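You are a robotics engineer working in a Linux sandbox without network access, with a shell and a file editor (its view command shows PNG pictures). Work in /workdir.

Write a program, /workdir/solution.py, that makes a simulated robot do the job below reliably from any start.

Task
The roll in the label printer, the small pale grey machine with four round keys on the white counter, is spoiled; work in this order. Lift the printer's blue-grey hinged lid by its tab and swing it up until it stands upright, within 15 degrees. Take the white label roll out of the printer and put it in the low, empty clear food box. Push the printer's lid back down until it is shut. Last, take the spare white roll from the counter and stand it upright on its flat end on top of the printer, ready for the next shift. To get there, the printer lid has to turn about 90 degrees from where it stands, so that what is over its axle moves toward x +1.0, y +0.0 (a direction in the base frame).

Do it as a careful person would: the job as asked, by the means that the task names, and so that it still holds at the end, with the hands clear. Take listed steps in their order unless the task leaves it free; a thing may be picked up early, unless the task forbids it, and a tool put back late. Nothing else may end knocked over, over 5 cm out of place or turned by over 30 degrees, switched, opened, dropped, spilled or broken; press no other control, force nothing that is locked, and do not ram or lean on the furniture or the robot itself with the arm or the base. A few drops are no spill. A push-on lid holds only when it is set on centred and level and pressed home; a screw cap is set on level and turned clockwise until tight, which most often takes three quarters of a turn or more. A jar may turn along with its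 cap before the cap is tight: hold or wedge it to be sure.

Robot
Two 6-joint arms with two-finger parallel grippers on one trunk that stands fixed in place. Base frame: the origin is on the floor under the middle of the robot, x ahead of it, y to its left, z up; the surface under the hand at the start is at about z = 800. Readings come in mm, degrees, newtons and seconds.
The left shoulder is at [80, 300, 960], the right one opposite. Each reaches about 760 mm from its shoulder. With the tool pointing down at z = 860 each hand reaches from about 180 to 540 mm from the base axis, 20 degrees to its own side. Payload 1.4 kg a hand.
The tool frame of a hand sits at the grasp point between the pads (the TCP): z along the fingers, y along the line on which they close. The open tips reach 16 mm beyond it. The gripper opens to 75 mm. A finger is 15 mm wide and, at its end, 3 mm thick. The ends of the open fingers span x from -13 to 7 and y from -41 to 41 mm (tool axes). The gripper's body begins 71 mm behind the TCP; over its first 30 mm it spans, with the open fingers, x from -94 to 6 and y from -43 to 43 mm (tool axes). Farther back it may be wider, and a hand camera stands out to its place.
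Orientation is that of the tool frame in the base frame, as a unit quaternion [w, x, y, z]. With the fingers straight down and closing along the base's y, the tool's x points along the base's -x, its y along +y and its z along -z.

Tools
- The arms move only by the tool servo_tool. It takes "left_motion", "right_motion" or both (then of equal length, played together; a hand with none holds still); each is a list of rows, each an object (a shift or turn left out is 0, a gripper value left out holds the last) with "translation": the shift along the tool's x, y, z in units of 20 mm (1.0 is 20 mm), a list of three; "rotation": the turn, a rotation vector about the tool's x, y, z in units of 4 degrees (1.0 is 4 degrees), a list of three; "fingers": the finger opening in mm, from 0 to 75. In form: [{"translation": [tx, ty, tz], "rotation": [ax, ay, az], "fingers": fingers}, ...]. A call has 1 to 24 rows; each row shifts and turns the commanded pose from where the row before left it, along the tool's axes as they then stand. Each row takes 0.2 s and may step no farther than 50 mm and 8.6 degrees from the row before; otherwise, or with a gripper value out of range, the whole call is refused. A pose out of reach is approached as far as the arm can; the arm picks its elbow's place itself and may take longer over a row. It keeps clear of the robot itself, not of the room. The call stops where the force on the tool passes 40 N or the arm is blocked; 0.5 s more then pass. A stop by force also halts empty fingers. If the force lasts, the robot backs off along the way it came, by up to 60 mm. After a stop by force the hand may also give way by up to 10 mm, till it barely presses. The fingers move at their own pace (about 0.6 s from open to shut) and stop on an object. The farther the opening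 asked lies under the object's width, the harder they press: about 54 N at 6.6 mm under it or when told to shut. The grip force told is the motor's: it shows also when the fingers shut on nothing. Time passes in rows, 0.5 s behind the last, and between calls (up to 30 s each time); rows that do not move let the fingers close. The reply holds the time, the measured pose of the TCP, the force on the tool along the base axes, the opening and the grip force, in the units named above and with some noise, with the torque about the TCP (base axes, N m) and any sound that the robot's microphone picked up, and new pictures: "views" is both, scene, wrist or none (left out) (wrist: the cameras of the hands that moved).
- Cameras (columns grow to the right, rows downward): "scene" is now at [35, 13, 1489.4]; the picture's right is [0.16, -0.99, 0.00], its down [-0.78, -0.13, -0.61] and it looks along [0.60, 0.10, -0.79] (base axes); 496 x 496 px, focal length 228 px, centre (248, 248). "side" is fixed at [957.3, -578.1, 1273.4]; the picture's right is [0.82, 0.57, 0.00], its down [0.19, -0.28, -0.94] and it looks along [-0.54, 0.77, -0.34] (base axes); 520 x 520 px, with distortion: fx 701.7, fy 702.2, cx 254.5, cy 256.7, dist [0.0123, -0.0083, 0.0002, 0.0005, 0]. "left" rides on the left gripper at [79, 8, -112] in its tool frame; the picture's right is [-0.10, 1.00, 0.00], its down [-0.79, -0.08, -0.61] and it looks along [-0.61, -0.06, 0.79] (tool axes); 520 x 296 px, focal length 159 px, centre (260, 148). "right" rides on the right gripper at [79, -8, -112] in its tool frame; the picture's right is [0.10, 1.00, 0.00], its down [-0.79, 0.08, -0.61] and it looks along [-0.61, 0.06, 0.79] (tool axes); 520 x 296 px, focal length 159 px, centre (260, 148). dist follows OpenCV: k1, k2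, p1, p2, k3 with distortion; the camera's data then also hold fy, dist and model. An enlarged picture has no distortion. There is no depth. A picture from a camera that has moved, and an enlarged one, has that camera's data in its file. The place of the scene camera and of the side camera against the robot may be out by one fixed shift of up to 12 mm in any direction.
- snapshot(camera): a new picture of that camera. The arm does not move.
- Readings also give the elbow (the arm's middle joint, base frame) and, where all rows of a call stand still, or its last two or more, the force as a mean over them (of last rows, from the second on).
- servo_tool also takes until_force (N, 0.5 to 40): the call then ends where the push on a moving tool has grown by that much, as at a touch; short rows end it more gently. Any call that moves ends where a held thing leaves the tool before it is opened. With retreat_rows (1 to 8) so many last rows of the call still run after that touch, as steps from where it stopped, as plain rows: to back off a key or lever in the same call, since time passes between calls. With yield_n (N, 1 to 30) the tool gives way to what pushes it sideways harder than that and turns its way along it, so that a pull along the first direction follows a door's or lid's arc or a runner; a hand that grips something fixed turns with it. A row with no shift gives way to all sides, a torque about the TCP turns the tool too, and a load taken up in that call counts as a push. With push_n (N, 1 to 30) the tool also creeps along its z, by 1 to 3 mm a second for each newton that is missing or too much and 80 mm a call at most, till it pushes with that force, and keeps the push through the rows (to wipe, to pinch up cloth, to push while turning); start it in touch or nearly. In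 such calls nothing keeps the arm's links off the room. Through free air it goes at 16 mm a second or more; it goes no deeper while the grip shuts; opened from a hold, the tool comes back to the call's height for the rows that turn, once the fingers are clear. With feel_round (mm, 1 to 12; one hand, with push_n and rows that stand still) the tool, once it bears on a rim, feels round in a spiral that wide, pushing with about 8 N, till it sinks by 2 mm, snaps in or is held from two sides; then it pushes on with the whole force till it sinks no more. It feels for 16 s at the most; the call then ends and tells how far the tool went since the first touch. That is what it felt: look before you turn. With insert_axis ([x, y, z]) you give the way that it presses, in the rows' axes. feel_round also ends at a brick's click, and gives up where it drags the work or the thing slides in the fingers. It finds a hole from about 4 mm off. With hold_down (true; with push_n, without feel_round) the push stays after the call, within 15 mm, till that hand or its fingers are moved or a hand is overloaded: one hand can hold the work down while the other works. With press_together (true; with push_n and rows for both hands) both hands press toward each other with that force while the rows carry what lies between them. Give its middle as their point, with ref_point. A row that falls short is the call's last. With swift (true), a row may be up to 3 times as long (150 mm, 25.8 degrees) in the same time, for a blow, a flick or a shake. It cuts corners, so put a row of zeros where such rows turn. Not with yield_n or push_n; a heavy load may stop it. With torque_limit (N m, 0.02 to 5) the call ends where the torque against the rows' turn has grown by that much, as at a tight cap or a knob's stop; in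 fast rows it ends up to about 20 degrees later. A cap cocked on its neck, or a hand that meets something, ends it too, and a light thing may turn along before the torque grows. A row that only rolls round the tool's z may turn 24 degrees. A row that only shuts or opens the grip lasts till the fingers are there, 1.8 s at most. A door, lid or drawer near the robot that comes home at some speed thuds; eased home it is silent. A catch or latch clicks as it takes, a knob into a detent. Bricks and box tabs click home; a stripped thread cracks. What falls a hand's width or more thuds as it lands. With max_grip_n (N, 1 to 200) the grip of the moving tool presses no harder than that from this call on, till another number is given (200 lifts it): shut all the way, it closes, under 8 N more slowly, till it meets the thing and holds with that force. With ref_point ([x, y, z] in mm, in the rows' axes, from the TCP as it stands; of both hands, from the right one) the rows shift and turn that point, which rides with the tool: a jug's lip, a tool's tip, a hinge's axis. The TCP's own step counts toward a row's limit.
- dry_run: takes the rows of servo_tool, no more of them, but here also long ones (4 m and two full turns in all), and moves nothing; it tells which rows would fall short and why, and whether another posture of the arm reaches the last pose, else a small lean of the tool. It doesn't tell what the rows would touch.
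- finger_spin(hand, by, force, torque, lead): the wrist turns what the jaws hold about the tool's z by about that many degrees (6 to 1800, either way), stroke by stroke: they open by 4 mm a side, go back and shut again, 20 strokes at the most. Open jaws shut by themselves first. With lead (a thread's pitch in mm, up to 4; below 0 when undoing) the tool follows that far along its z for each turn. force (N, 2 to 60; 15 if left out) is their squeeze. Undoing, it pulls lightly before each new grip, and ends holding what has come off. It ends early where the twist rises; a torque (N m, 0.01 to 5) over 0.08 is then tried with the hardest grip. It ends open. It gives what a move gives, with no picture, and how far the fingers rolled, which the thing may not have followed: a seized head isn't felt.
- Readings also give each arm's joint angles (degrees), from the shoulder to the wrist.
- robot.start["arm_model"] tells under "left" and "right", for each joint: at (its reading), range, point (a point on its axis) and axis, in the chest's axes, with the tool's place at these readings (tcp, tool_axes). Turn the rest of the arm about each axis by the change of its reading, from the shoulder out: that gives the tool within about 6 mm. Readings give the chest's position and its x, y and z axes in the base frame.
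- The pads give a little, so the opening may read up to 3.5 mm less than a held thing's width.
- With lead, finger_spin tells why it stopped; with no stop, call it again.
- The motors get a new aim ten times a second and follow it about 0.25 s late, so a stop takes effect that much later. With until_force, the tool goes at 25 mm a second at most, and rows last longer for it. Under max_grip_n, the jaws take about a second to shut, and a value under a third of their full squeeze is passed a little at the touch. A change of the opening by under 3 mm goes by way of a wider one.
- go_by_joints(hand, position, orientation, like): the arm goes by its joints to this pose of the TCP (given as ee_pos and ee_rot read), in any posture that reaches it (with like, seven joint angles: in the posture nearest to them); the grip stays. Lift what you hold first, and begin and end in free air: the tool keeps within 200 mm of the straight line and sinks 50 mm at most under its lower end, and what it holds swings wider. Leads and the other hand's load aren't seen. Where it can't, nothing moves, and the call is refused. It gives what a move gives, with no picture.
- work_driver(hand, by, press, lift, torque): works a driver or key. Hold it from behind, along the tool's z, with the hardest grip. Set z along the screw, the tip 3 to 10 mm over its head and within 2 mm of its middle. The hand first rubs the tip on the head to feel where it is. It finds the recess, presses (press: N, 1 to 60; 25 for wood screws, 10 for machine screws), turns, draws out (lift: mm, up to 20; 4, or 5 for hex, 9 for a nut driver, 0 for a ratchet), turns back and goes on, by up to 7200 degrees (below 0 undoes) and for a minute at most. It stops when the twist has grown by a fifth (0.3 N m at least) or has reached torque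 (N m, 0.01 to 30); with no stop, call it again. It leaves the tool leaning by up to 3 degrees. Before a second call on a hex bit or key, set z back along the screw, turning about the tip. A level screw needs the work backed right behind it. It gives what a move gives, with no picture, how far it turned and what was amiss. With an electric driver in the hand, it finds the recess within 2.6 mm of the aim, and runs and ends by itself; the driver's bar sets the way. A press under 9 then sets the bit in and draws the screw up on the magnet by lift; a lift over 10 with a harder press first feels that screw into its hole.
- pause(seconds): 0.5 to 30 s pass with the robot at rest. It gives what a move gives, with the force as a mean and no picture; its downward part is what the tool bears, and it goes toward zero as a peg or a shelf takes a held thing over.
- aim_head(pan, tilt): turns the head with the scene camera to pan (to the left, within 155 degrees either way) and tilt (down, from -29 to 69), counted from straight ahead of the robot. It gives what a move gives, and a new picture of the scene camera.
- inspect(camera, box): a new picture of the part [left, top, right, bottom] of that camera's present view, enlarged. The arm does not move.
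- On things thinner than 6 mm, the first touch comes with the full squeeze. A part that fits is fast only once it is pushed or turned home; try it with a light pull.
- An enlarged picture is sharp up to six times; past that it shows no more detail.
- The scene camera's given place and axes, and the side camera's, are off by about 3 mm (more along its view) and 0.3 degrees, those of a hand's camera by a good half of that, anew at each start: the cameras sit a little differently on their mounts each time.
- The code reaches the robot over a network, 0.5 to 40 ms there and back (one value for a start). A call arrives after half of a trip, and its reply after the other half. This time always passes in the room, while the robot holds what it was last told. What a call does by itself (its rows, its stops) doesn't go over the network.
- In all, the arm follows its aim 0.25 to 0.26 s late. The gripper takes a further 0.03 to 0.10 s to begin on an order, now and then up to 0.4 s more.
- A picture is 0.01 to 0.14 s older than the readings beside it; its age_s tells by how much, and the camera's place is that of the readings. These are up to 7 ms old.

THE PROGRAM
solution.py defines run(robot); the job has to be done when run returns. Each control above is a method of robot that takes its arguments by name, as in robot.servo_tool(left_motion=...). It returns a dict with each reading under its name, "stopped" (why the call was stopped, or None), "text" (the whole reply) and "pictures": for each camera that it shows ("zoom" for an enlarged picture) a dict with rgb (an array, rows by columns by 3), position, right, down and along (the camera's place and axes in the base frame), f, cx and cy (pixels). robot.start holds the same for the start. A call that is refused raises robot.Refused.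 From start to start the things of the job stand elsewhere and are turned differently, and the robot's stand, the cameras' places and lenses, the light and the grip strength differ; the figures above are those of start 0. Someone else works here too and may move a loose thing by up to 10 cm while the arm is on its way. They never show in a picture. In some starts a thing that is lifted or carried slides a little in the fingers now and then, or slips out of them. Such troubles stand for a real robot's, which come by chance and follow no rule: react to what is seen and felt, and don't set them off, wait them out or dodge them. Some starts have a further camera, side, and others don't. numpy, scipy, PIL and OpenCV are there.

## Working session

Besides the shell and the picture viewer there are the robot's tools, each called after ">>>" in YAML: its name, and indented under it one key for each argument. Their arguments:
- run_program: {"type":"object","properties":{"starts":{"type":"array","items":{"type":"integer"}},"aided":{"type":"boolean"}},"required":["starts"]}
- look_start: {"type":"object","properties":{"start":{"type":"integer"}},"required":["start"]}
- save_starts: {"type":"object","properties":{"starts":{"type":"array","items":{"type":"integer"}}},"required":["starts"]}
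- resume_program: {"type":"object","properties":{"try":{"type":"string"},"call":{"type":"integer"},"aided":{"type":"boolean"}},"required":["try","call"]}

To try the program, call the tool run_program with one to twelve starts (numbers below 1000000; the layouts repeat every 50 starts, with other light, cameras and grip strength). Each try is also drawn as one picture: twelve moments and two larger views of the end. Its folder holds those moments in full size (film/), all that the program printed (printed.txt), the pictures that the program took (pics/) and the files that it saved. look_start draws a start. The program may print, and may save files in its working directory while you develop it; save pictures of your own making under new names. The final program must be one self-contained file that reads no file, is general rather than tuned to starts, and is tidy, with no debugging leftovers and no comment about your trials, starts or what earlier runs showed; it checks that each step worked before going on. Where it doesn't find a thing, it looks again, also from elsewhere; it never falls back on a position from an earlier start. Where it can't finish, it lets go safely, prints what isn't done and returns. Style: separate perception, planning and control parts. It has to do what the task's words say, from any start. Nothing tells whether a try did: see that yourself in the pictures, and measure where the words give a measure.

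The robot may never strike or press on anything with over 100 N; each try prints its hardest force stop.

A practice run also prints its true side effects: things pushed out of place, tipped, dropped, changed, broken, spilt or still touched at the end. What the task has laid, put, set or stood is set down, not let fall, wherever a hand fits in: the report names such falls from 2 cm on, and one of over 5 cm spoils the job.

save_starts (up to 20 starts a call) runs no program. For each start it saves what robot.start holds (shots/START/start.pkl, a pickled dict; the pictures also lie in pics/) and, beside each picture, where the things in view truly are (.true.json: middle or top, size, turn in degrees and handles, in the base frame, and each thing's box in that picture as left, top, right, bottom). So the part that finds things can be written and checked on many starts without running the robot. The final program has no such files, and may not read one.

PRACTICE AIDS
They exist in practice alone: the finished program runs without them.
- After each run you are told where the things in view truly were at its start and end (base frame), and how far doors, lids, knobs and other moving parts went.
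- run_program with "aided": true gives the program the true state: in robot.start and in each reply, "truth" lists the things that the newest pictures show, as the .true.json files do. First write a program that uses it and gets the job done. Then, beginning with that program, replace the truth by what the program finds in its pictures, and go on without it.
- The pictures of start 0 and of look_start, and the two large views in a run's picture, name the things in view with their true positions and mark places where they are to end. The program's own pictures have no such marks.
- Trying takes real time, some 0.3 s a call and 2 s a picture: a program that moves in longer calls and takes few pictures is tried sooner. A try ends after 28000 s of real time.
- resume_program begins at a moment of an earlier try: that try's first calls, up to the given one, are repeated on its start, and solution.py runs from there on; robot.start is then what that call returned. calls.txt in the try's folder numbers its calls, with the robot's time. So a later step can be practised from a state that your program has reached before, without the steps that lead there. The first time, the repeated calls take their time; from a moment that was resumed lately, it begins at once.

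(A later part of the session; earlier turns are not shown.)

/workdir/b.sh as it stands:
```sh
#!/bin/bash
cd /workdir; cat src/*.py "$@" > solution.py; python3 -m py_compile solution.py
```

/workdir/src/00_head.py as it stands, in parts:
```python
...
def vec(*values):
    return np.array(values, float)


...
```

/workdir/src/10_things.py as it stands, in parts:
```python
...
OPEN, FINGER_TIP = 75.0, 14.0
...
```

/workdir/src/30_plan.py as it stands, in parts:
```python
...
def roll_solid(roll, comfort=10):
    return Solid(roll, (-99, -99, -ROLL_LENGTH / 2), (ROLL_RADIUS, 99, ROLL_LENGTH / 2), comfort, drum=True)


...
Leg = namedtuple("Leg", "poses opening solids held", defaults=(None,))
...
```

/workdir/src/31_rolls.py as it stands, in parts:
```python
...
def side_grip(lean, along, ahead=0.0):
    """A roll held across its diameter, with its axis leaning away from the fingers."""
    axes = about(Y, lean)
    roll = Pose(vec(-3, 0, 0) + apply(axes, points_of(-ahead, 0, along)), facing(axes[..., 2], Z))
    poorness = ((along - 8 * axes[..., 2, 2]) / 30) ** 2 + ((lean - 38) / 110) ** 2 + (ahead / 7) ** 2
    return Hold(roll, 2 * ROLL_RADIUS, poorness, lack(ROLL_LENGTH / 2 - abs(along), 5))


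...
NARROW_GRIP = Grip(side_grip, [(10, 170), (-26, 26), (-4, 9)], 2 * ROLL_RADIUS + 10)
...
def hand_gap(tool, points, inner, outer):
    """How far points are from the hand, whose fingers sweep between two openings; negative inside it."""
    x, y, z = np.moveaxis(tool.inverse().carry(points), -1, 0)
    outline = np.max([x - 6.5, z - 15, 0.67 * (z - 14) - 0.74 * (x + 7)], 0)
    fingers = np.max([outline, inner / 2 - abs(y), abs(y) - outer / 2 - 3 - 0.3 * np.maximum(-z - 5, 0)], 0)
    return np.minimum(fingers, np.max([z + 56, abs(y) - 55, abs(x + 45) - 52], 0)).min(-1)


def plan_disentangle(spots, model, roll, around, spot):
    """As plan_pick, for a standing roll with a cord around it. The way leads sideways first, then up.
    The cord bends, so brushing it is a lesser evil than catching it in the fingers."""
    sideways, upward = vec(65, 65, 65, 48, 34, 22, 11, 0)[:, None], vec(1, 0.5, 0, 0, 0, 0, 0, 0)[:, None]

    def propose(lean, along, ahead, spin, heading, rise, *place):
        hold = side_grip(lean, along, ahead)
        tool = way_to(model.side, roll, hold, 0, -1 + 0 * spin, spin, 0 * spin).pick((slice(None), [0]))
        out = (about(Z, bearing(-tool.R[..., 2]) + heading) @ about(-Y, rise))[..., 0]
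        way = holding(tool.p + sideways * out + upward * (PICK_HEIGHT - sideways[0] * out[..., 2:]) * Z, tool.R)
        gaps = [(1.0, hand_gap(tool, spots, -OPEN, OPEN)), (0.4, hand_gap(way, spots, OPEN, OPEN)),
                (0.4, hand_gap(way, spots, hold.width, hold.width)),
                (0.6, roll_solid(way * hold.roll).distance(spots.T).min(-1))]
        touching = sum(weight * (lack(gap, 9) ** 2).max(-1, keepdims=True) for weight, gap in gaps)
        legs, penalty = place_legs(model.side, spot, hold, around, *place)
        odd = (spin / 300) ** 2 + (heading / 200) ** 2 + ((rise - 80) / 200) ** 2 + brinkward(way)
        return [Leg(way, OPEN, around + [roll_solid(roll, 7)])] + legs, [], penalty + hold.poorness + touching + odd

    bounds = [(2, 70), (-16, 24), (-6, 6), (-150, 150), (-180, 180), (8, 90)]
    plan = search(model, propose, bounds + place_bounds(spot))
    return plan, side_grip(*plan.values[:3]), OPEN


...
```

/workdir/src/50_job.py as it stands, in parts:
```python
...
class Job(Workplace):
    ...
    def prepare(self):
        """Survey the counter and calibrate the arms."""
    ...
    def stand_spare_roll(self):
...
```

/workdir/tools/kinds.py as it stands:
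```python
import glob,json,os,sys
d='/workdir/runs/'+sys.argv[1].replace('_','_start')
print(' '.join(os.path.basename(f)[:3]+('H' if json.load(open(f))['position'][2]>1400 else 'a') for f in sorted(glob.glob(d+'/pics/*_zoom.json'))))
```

View /workdir/view/a.png

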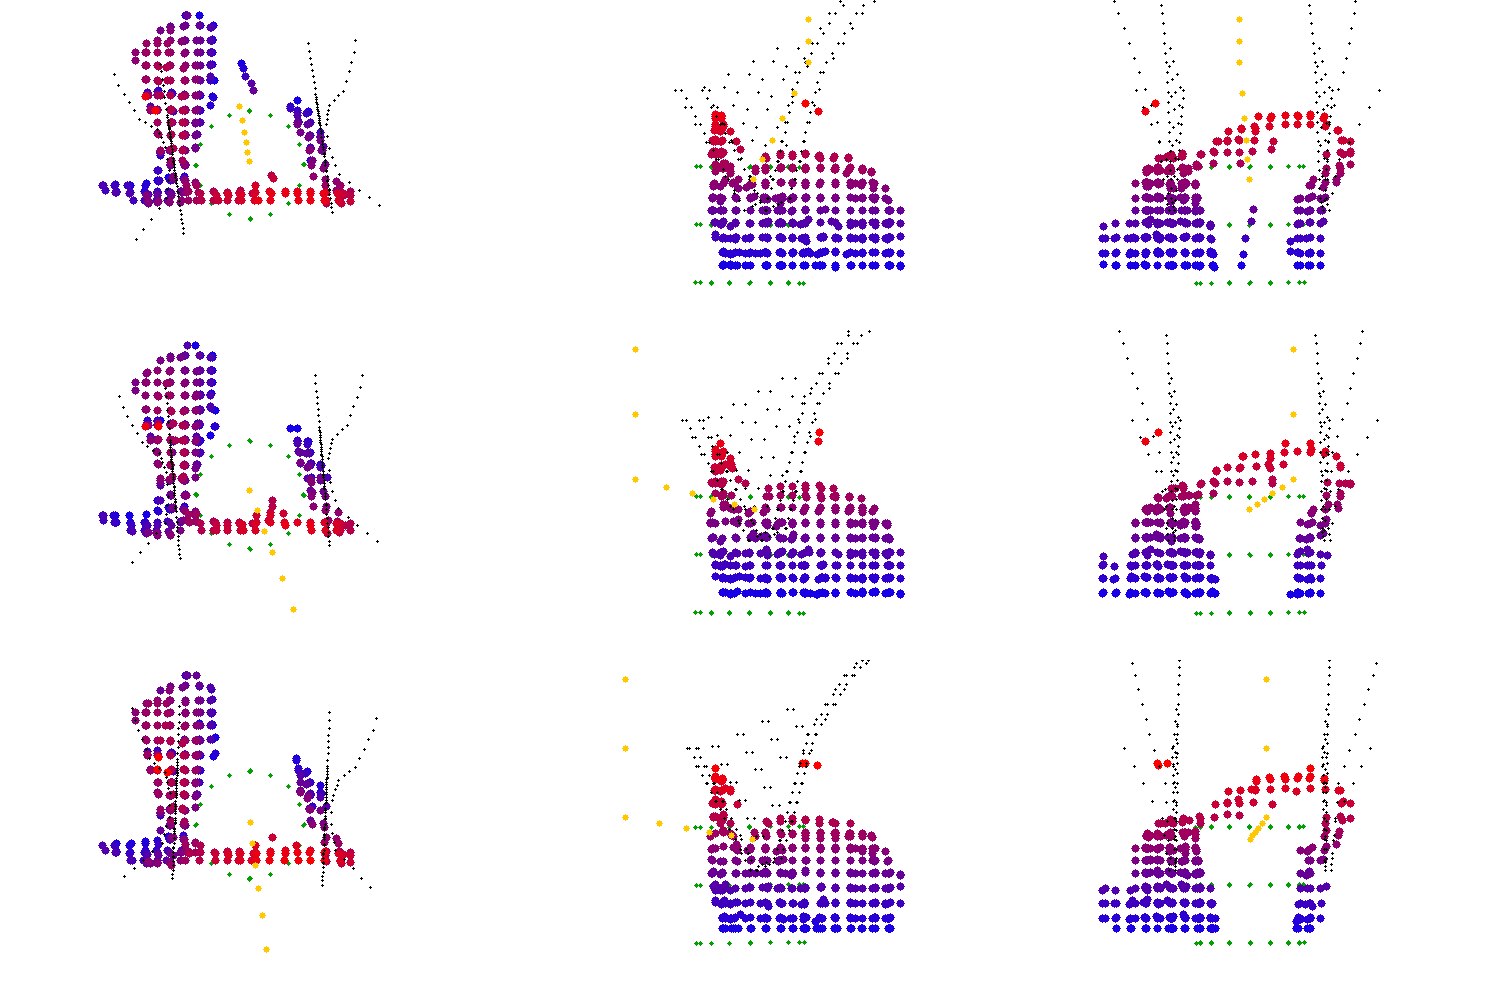

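```bash
cd /workdir && for r in 028_1044 030_1094 035_1144 025_349 019_99; do echo $r; python3 tools/kinds.py $r | tail -c 330; done
```

```text
028_1044
007H 008H 009H 010H 012H 016a 020a 024a 030a 034a 038a 041H 045a 051a 054H 068H 087H 088H 092a 094H 109a 124H 125H 126H 130a 133H 147H 158H 159H 160H 161H 163H 166a 169a 173a 179a 194a 195H 207H 208H 209H
030_1094
007H 008H 009H 010H 012H 017a 021a 025a 031a 035a 039a 042H 046a 052a 055H 068H 087H 088H 089H 094a 096H 122H 123H 124H 128a 140a 153H 154H 155H 159a 162H 178H 188H 189H 190H 191H 192H 196a 199a 202a 208a 224a 225H 237H 238H 239H
035_1144
007H 008H 009H 010H 012H 013H 015H 020a 024a 028a 034a 038a 042a 045H 049a 055a 058H 071H 090H 091H 095a 097H 113a 128H 129H 130H 134a 138H 153H 164H 165H 166H 167H 169H 172a 175a 178a 185a 203a 204H 217H 218H 219H
025_349
124H 125H 127H 131a 135H 151H 164H 165H 167H 168H 169H 170H 171H 172H 173H 174H 175H 176H 181a 184a 187a 193a 210H 211H 212H 213H 214H 215H 216H 221a 224a 227a 232a 250H 251H 252H 253H 254H 255H 256H 260a 263a 267a 269H 274a 289a 290H 302H 303H 304H 305H 306H 307H 308H 312a 316a 319a 323a 337a 338H 350H 351H 352H 353H 354H 355H
019_99
007H 008H 009H 010H 011H 013H 014H 015H 016H 018H 019H 023a 027a 031a 038a 042a 046a 050H 054a 056H 074H 075H 079a 081H 097a 110H 111H 112H 113H 114H 115H 116H 117H 118H 120H 121H 122H 126a 130H 131H 132H 153H 167H 168H 169H 170H 171H 172H 173H 174H 175H 180a 183a 186a 192a 209a 210H 222H 223H 224H
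```

```bash
cd /workdir && python3 tools/t_cloud.py "[('028_1044',[163,166,169,173]),('030_1094',[192,196,199,202]),('035_1144',[169,172,175,178]),('025_349',[176,181,184,187]),('019_99',[175,180,183,186])]" && (python3 tools/t_dis.py right view/a.png 028_1044 030_1094 035_1144 > /tmp/r.txt & python3 tools/t_dis.py right view/b.png 025_349 019_99 > /tmp/l.txt; wait); cat /tmp/r.txt /tmp/l.txt
```

```text
028_1044 223 [ 440.  -323.   829.2] [ 3.8 -4.2  0. ]
030_1094 231 [ 440.  -323.   829.1] [-11.2  -3.6   0. ]
035_1144 212 [ 440.  -323.   831.2] [1.  3.7 0. ]
025_349 594 [ 423. -134.  831.] [5.2 3.1 0. ]
019_99 496 [ 423.  -134.   830.5] [-2.2  5.6  0. ]
028_1044 right 223 0.0 0.42 [ 41.9   7.4  -0.  -57.3  -1.7  79.3   0.6  -0.8 -18.6  -0.7  18.4   0.2] 10.2
  z [ 3.9  5.4 -7.4] y [-8.1  5.9  0. ] out [-7.4 -9.6 63.9]
  pinch [9.7] in [40.2 34.2 28.2 19.7 16.1 13.8 11.7  9.7] out [40.2 34.2 28.2 19.7 16.5 14.2 12.1 10. ] roll [15.6 12.7 11.8  8.7  6.3  4.2  2.3  2.1]
030_1094 right 231 0.0 0.15 [ 39.8   6.1  -0.2 -67.1  11.1  61.6  -0.1  -2.2 -18.9  -0.7  22.1   0.3] 12.4
  z [ 2.8  5.7 -7.7] y [-9.   4.4 -0. ] out [ -8.1 -29.8  57.2]
  pinch [13.1] in [49.5 48.3 45.7 37.2 30.2 24.1 18.6 14.4] out [49.5 48.3 45.7 37.2 30.2 24.1 18.6 13.1] roll [34.3 32.2 32.  23.9 17.3 11.5  6.3  6.2]
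035_1144 right 212 0.0 0.18 [ 42.7   7.2  -0.2 -59.4  13.3  63.9  -0.2   0.2 -41.   -0.5  18.2   0.3] 12.1
  z [ 3.8  5.6 -7.3] y [-8.3  5.6  0. ] out [-10.2 -26.8  58.4]
  pinch [11.4] in [53.6 48.6 41.1 31.6 25.7 20.7 16.1 11.4] out [53.6 48.6 41.1 31.6 25.7 20.7 16.1 11.4] roll [32.  29.8 29.6 22.1 16.  10.7  5.9  5.4]
025_349 right 594 0.8 7.3 [ 29.2  24.   -4.7   6.2   9.   14.8   0.5   1.5 -88.7  -0.1 -10.7   1.5] 26.1
  z [ 4.6  1.5 -8.7] y [-3.2  9.5  0. ] out [-55.8 -28.9  16.6]
  pinch [-7.1] in [40.3 19.  11.1  1.9 -0.3 -1.1 -1.3 -1.4] out [40.3 19.  11.1 -0.9 -1.7 -2.3 -2.6 -2.1] roll [11.3 11.3 11.8  1.7 -1.2  0.5  0.4  1.7]
019_99 right 496 0.86 8.6 [ 30.6  22.7  -2.4  11.1  13.9  13.4   0.6  -5.9 -85.9  -0.7  32.9   1.2] 19.7
  z [ 4.9  1.2 -8.6] y [-2.3  9.7  0. ] out [-56.1 -29.1  15.1]
  pinch [-9.8] in [43.6 22.8 16.3  3.4 -0.9 -2.7 -2.  -1.1] out [43.6 22.8 16.3 -0.2 -1.6 -1.4 -3.9 -4. ] roll [11.6 10.2 10.2  0.1 -1.7 -1.2  0.2  1.9]
```

View /workdir/view/a.png

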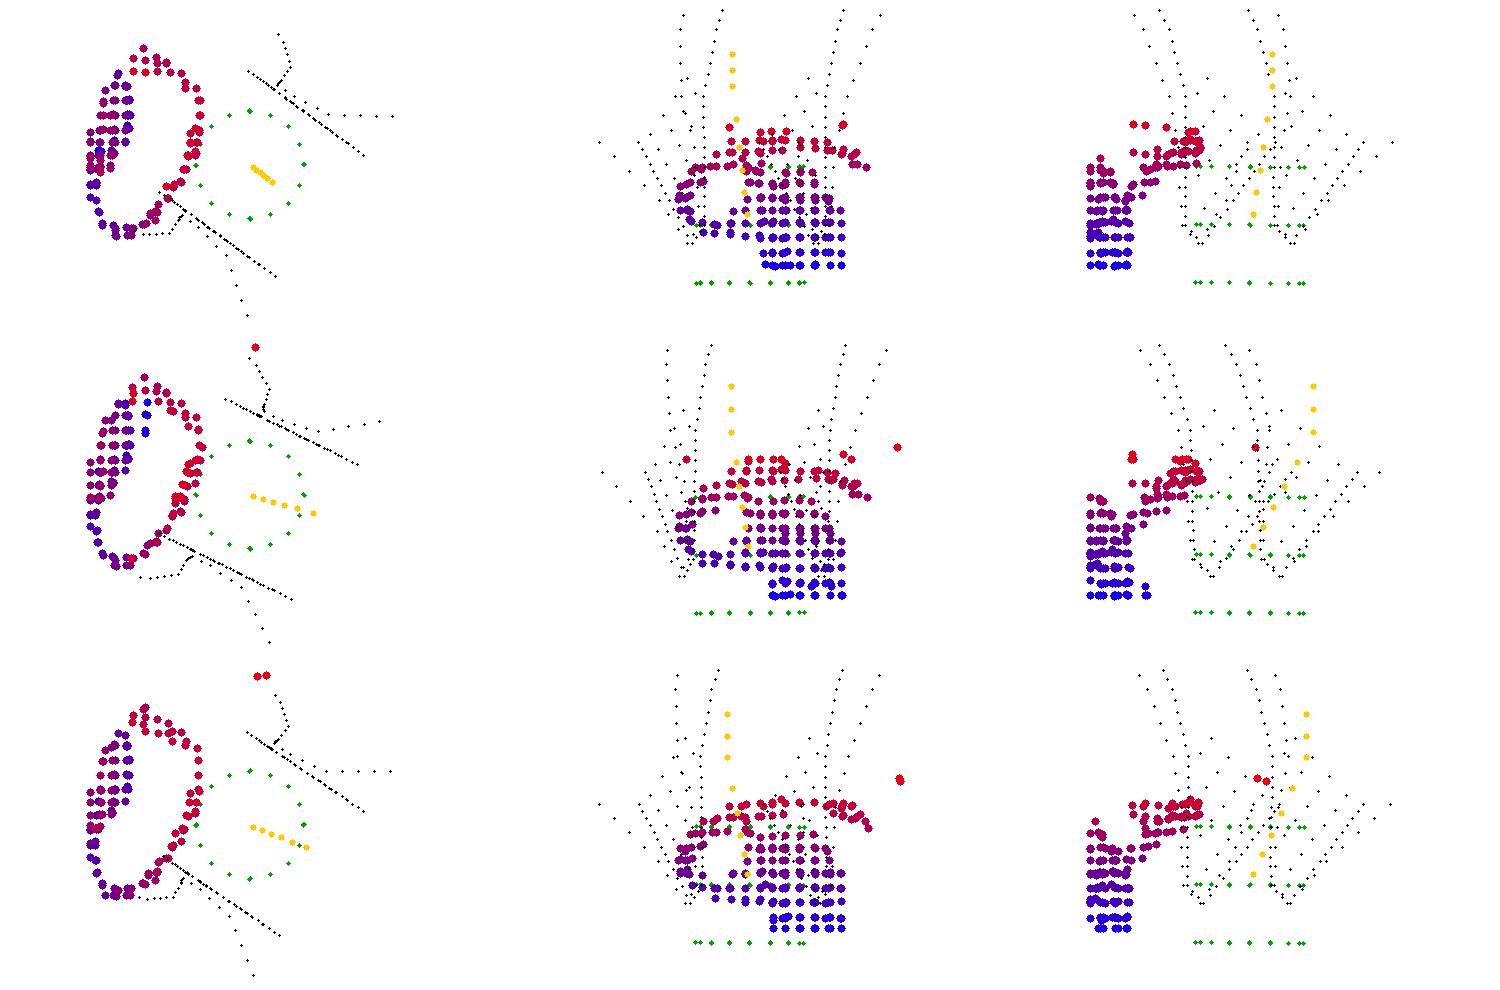

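```bash
cd /workdir && python3 - <<'EOF'
import re
p='src/31_rolls.py'; s=open(p).read()
s=s.replace("(-150, 150), (-180, 180), (8, 90)]","(-150, 150), (-80, 80), (8, 90)]")
s=s.replace('''The way leads sideways first, then up.
''','''The way out leads backward first, then up.
''')
s=s.replace('''    sideways, upward = vec(65, 65, 65, 48, 34, 22, 11, 0)[:, None], vec(1, 0.5, 0, 0, 0, 0, 0, 0)[:, None]
''','''    sideways, upward = vec(65, 65, 65, 48, 34, 22, 11, 0)[:, None], vec(1, 0.5, 0, 0, 0, 0, 0, 0)[:, None]
    opening = NARROW_GRIP.opening
''')
s=s.replace("hand_gap(tool, spots, -OPEN, OPEN)), (0.4, hand_gap(way, spots, OPEN, OPEN)),","hand_gap(tool, spots, -opening, opening)), (0.4, hand_gap(way, spots, opening, opening)),")
s=s.replace('''        return [Leg(way, OPEN, around + [roll_solid(roll, 7)])] + legs, [], penalty + hold.poorness + touching + odd
''','''        return [Leg(way, opening, around + [roll_solid(roll, 5)])] + legs, [], penalty + hold.poorness + touching + odd
''')
s=s.replace("return plan, side_grip(*plan.values[:3]), OPEN","return plan, side_grip(*plan.values[:3]), opening")
open(p,'w').write(s)
EOF
(python3 tools/t_dis.py right view/a.png 035_1149 030_1099 028_1049 028_1044 > /tmp/r.txt & python3 tools/t_dis.py right view/b.png 025_349 019_99 030_1094 035_1144 > /tmp/l.txt; wait); cat /tmp/r.txt /tmp/l.txt
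```

```text
035_1149 right 597 0.59 6.86 [ 24.2  24.   -3.4   5.    5.9   8.9  -2.3 -26.3 -85.7  -0.6   1.2   1. ] 24.9
  z [ 3.9  1.4 -9.1] y [-3.3  9.4 -0. ] out [-58.  -27.6  10. ]
  pinch [-6.7] in [43.1 21.2 10.4 -0.7 -1.3 -2.4 -0.9 -1.5] out [43.1 21.2 10.4 -0.5 -1.4 -2.1 -2.8 -1.9] roll [13.6 13.3 13.3  2.7 -0.6 -1.4  0.3  1.7]
030_1099 right 546 0.29 6.64 [ 25.6  24.   -5.7  13.   -1.1   8.   -0.8 -15.9 -84.9  -0.5  -5.4   1.4] 20.0
  z [ 4.2  0.9 -9. ] y [-2.   9.8 -0. ] out [-63.3 -11.7   9. ]
  pinch [-5.3] in [44.7 24.5 14.5 -2.  -2.3 -2.5 -2.6 -1.3] out [44.7 24.5 14.5 -0.4 -0.5 -2.3 -3.5 -1.2] roll [19.7 19.7 22.4  6.3  2.7 -1.1  0.5  1.6]
028_1049 right 572 0.15 6.39 [ 24.3  23.9  -5.7  15.2   0.7   8.   -4.7 -34.5 -80.2  -0.4  -4.1   0.5] 20.5
  z [ 4.1  0.7 -9.1] y [-1.6  9.9 -0. ] out [-63.4 -11.3   9. ]
  pinch [-4.7] in [41.4 25.4 14.5 -1.3 -2.7 -2.9 -3.  -1.2] out [41.4 25.4 14.5  0.5 -1.2 -3.  -4.4 -0.6] roll [18.9 18.9 22.2  8.5  0.9  1.8  0.5  1.8]
028_1044 right 223 0.02 0.42 [ 40.9   8.2   0.  -57.5   1.1  78.6   0.5  -0.4  17.7  -0.6  16.1   0.3] 8.1
  z [ 3.8  5.3 -7.6] y [-8.1  5.9  0. ] out [ -7.3 -10.5  63.7]
  pinch [9.7] in [41.3 35.1 28.9 20.4 16.9 14.5 12.1  9.7] out [41.3 35.1 28.9 20.4 17.1 14.5 12.1  9.7] roll [16.3 13.6 12.7  9.4  6.7  4.5  2.5  2.1]
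025_349 right 594 0.31 5.87 [ 23.6  24.   -4.   11.    3.6   8.    0.4 -30.4 -89.5  -0.4  -4.1   1. ] 24.3
  z [ 3.9  0.9 -9.2] y [-2.3  9.7  0. ] out [-61.5 -18.9   9. ]
  pinch [-4.5] in [41.1 24.4 13.1 -0.3 -1.6 -2.8 -2.3 -1.5] out [41.1 24.4 13.1 -1.9 -3.4 -4.3 -4.8 -1.2] roll [17.  17.  20.5  8.6  1.3  1.8  2.3  1.7]
019_99 right 496 0.3 6.62 [ 24.6  23.8  -4.9  11.3   1.2   8.   -5.5 -32.1 -87.6  -0.3  15.4   1.2] 19.4
  z [ 4.1  1.  -9.1] y [-2.3  9.7  0. ] out [-62.3 -16.    9. ]
  pinch [-5.1] in [43.9 24.3 13.6 -0.  -1.5 -1.9 -2.  -2.4] out [43.9 24.3 13.6 -1.9 -3.9 -4.4 -4.4 -1.2] roll [17.9 17.9 20.8 10.1 -0.6  1.1  0.9  1.9]
030_1094 right 231 0.07 0.18 [ 42.7   7.3   0.  -67.4   1.9  58.6   0.7   2.    1.4  -0.9  16.4   0.4] 8.2
  z [ 3.   6.1 -7.4] y [-9.   4.4 -0. ] out [-13.9 -30.9  55.5]
  pinch [14.9] in [53.  51.4 48.2 39.5 32.3 26.2 20.5 14.9] out [53.  51.4 48.2 39.5 32.3 26.2 20.5 14.9] roll [37.3 34.7 34.6 25.8 18.6 12.4  6.7  6.2]
035_1144 right 212 0.04 0.2 [ 46.8   7.1  -0.2 -67.4   0.4  65.3   0.7   4.2  13.2  -0.6  13.5   0.4] 8.0
  z [ 3.2  6.5 -6.8] y [-9.   4.4  0. ] out [-11.8 -24.5  59.1]
  pinch [16.7] in [47.4 40.2 38.7 33.1 28.3 24.2 20.4 16.7] out [47.4 40.8 40.8 33.1 28.3 24.2 20.4 16.7] roll [30.4 28.1 27.9 20.8 15.  10.1  5.6  5.4]
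```

```bash
cd /workdir && cat > dev/spare_only.py <<'EOF'


def run(robot):
    job = Job(robot)
    job.prepare()
    job.stand_spare_roll()
    print("Done.")
EOF
./b.sh dev/spare_only.py
```

```text
(no output)
```

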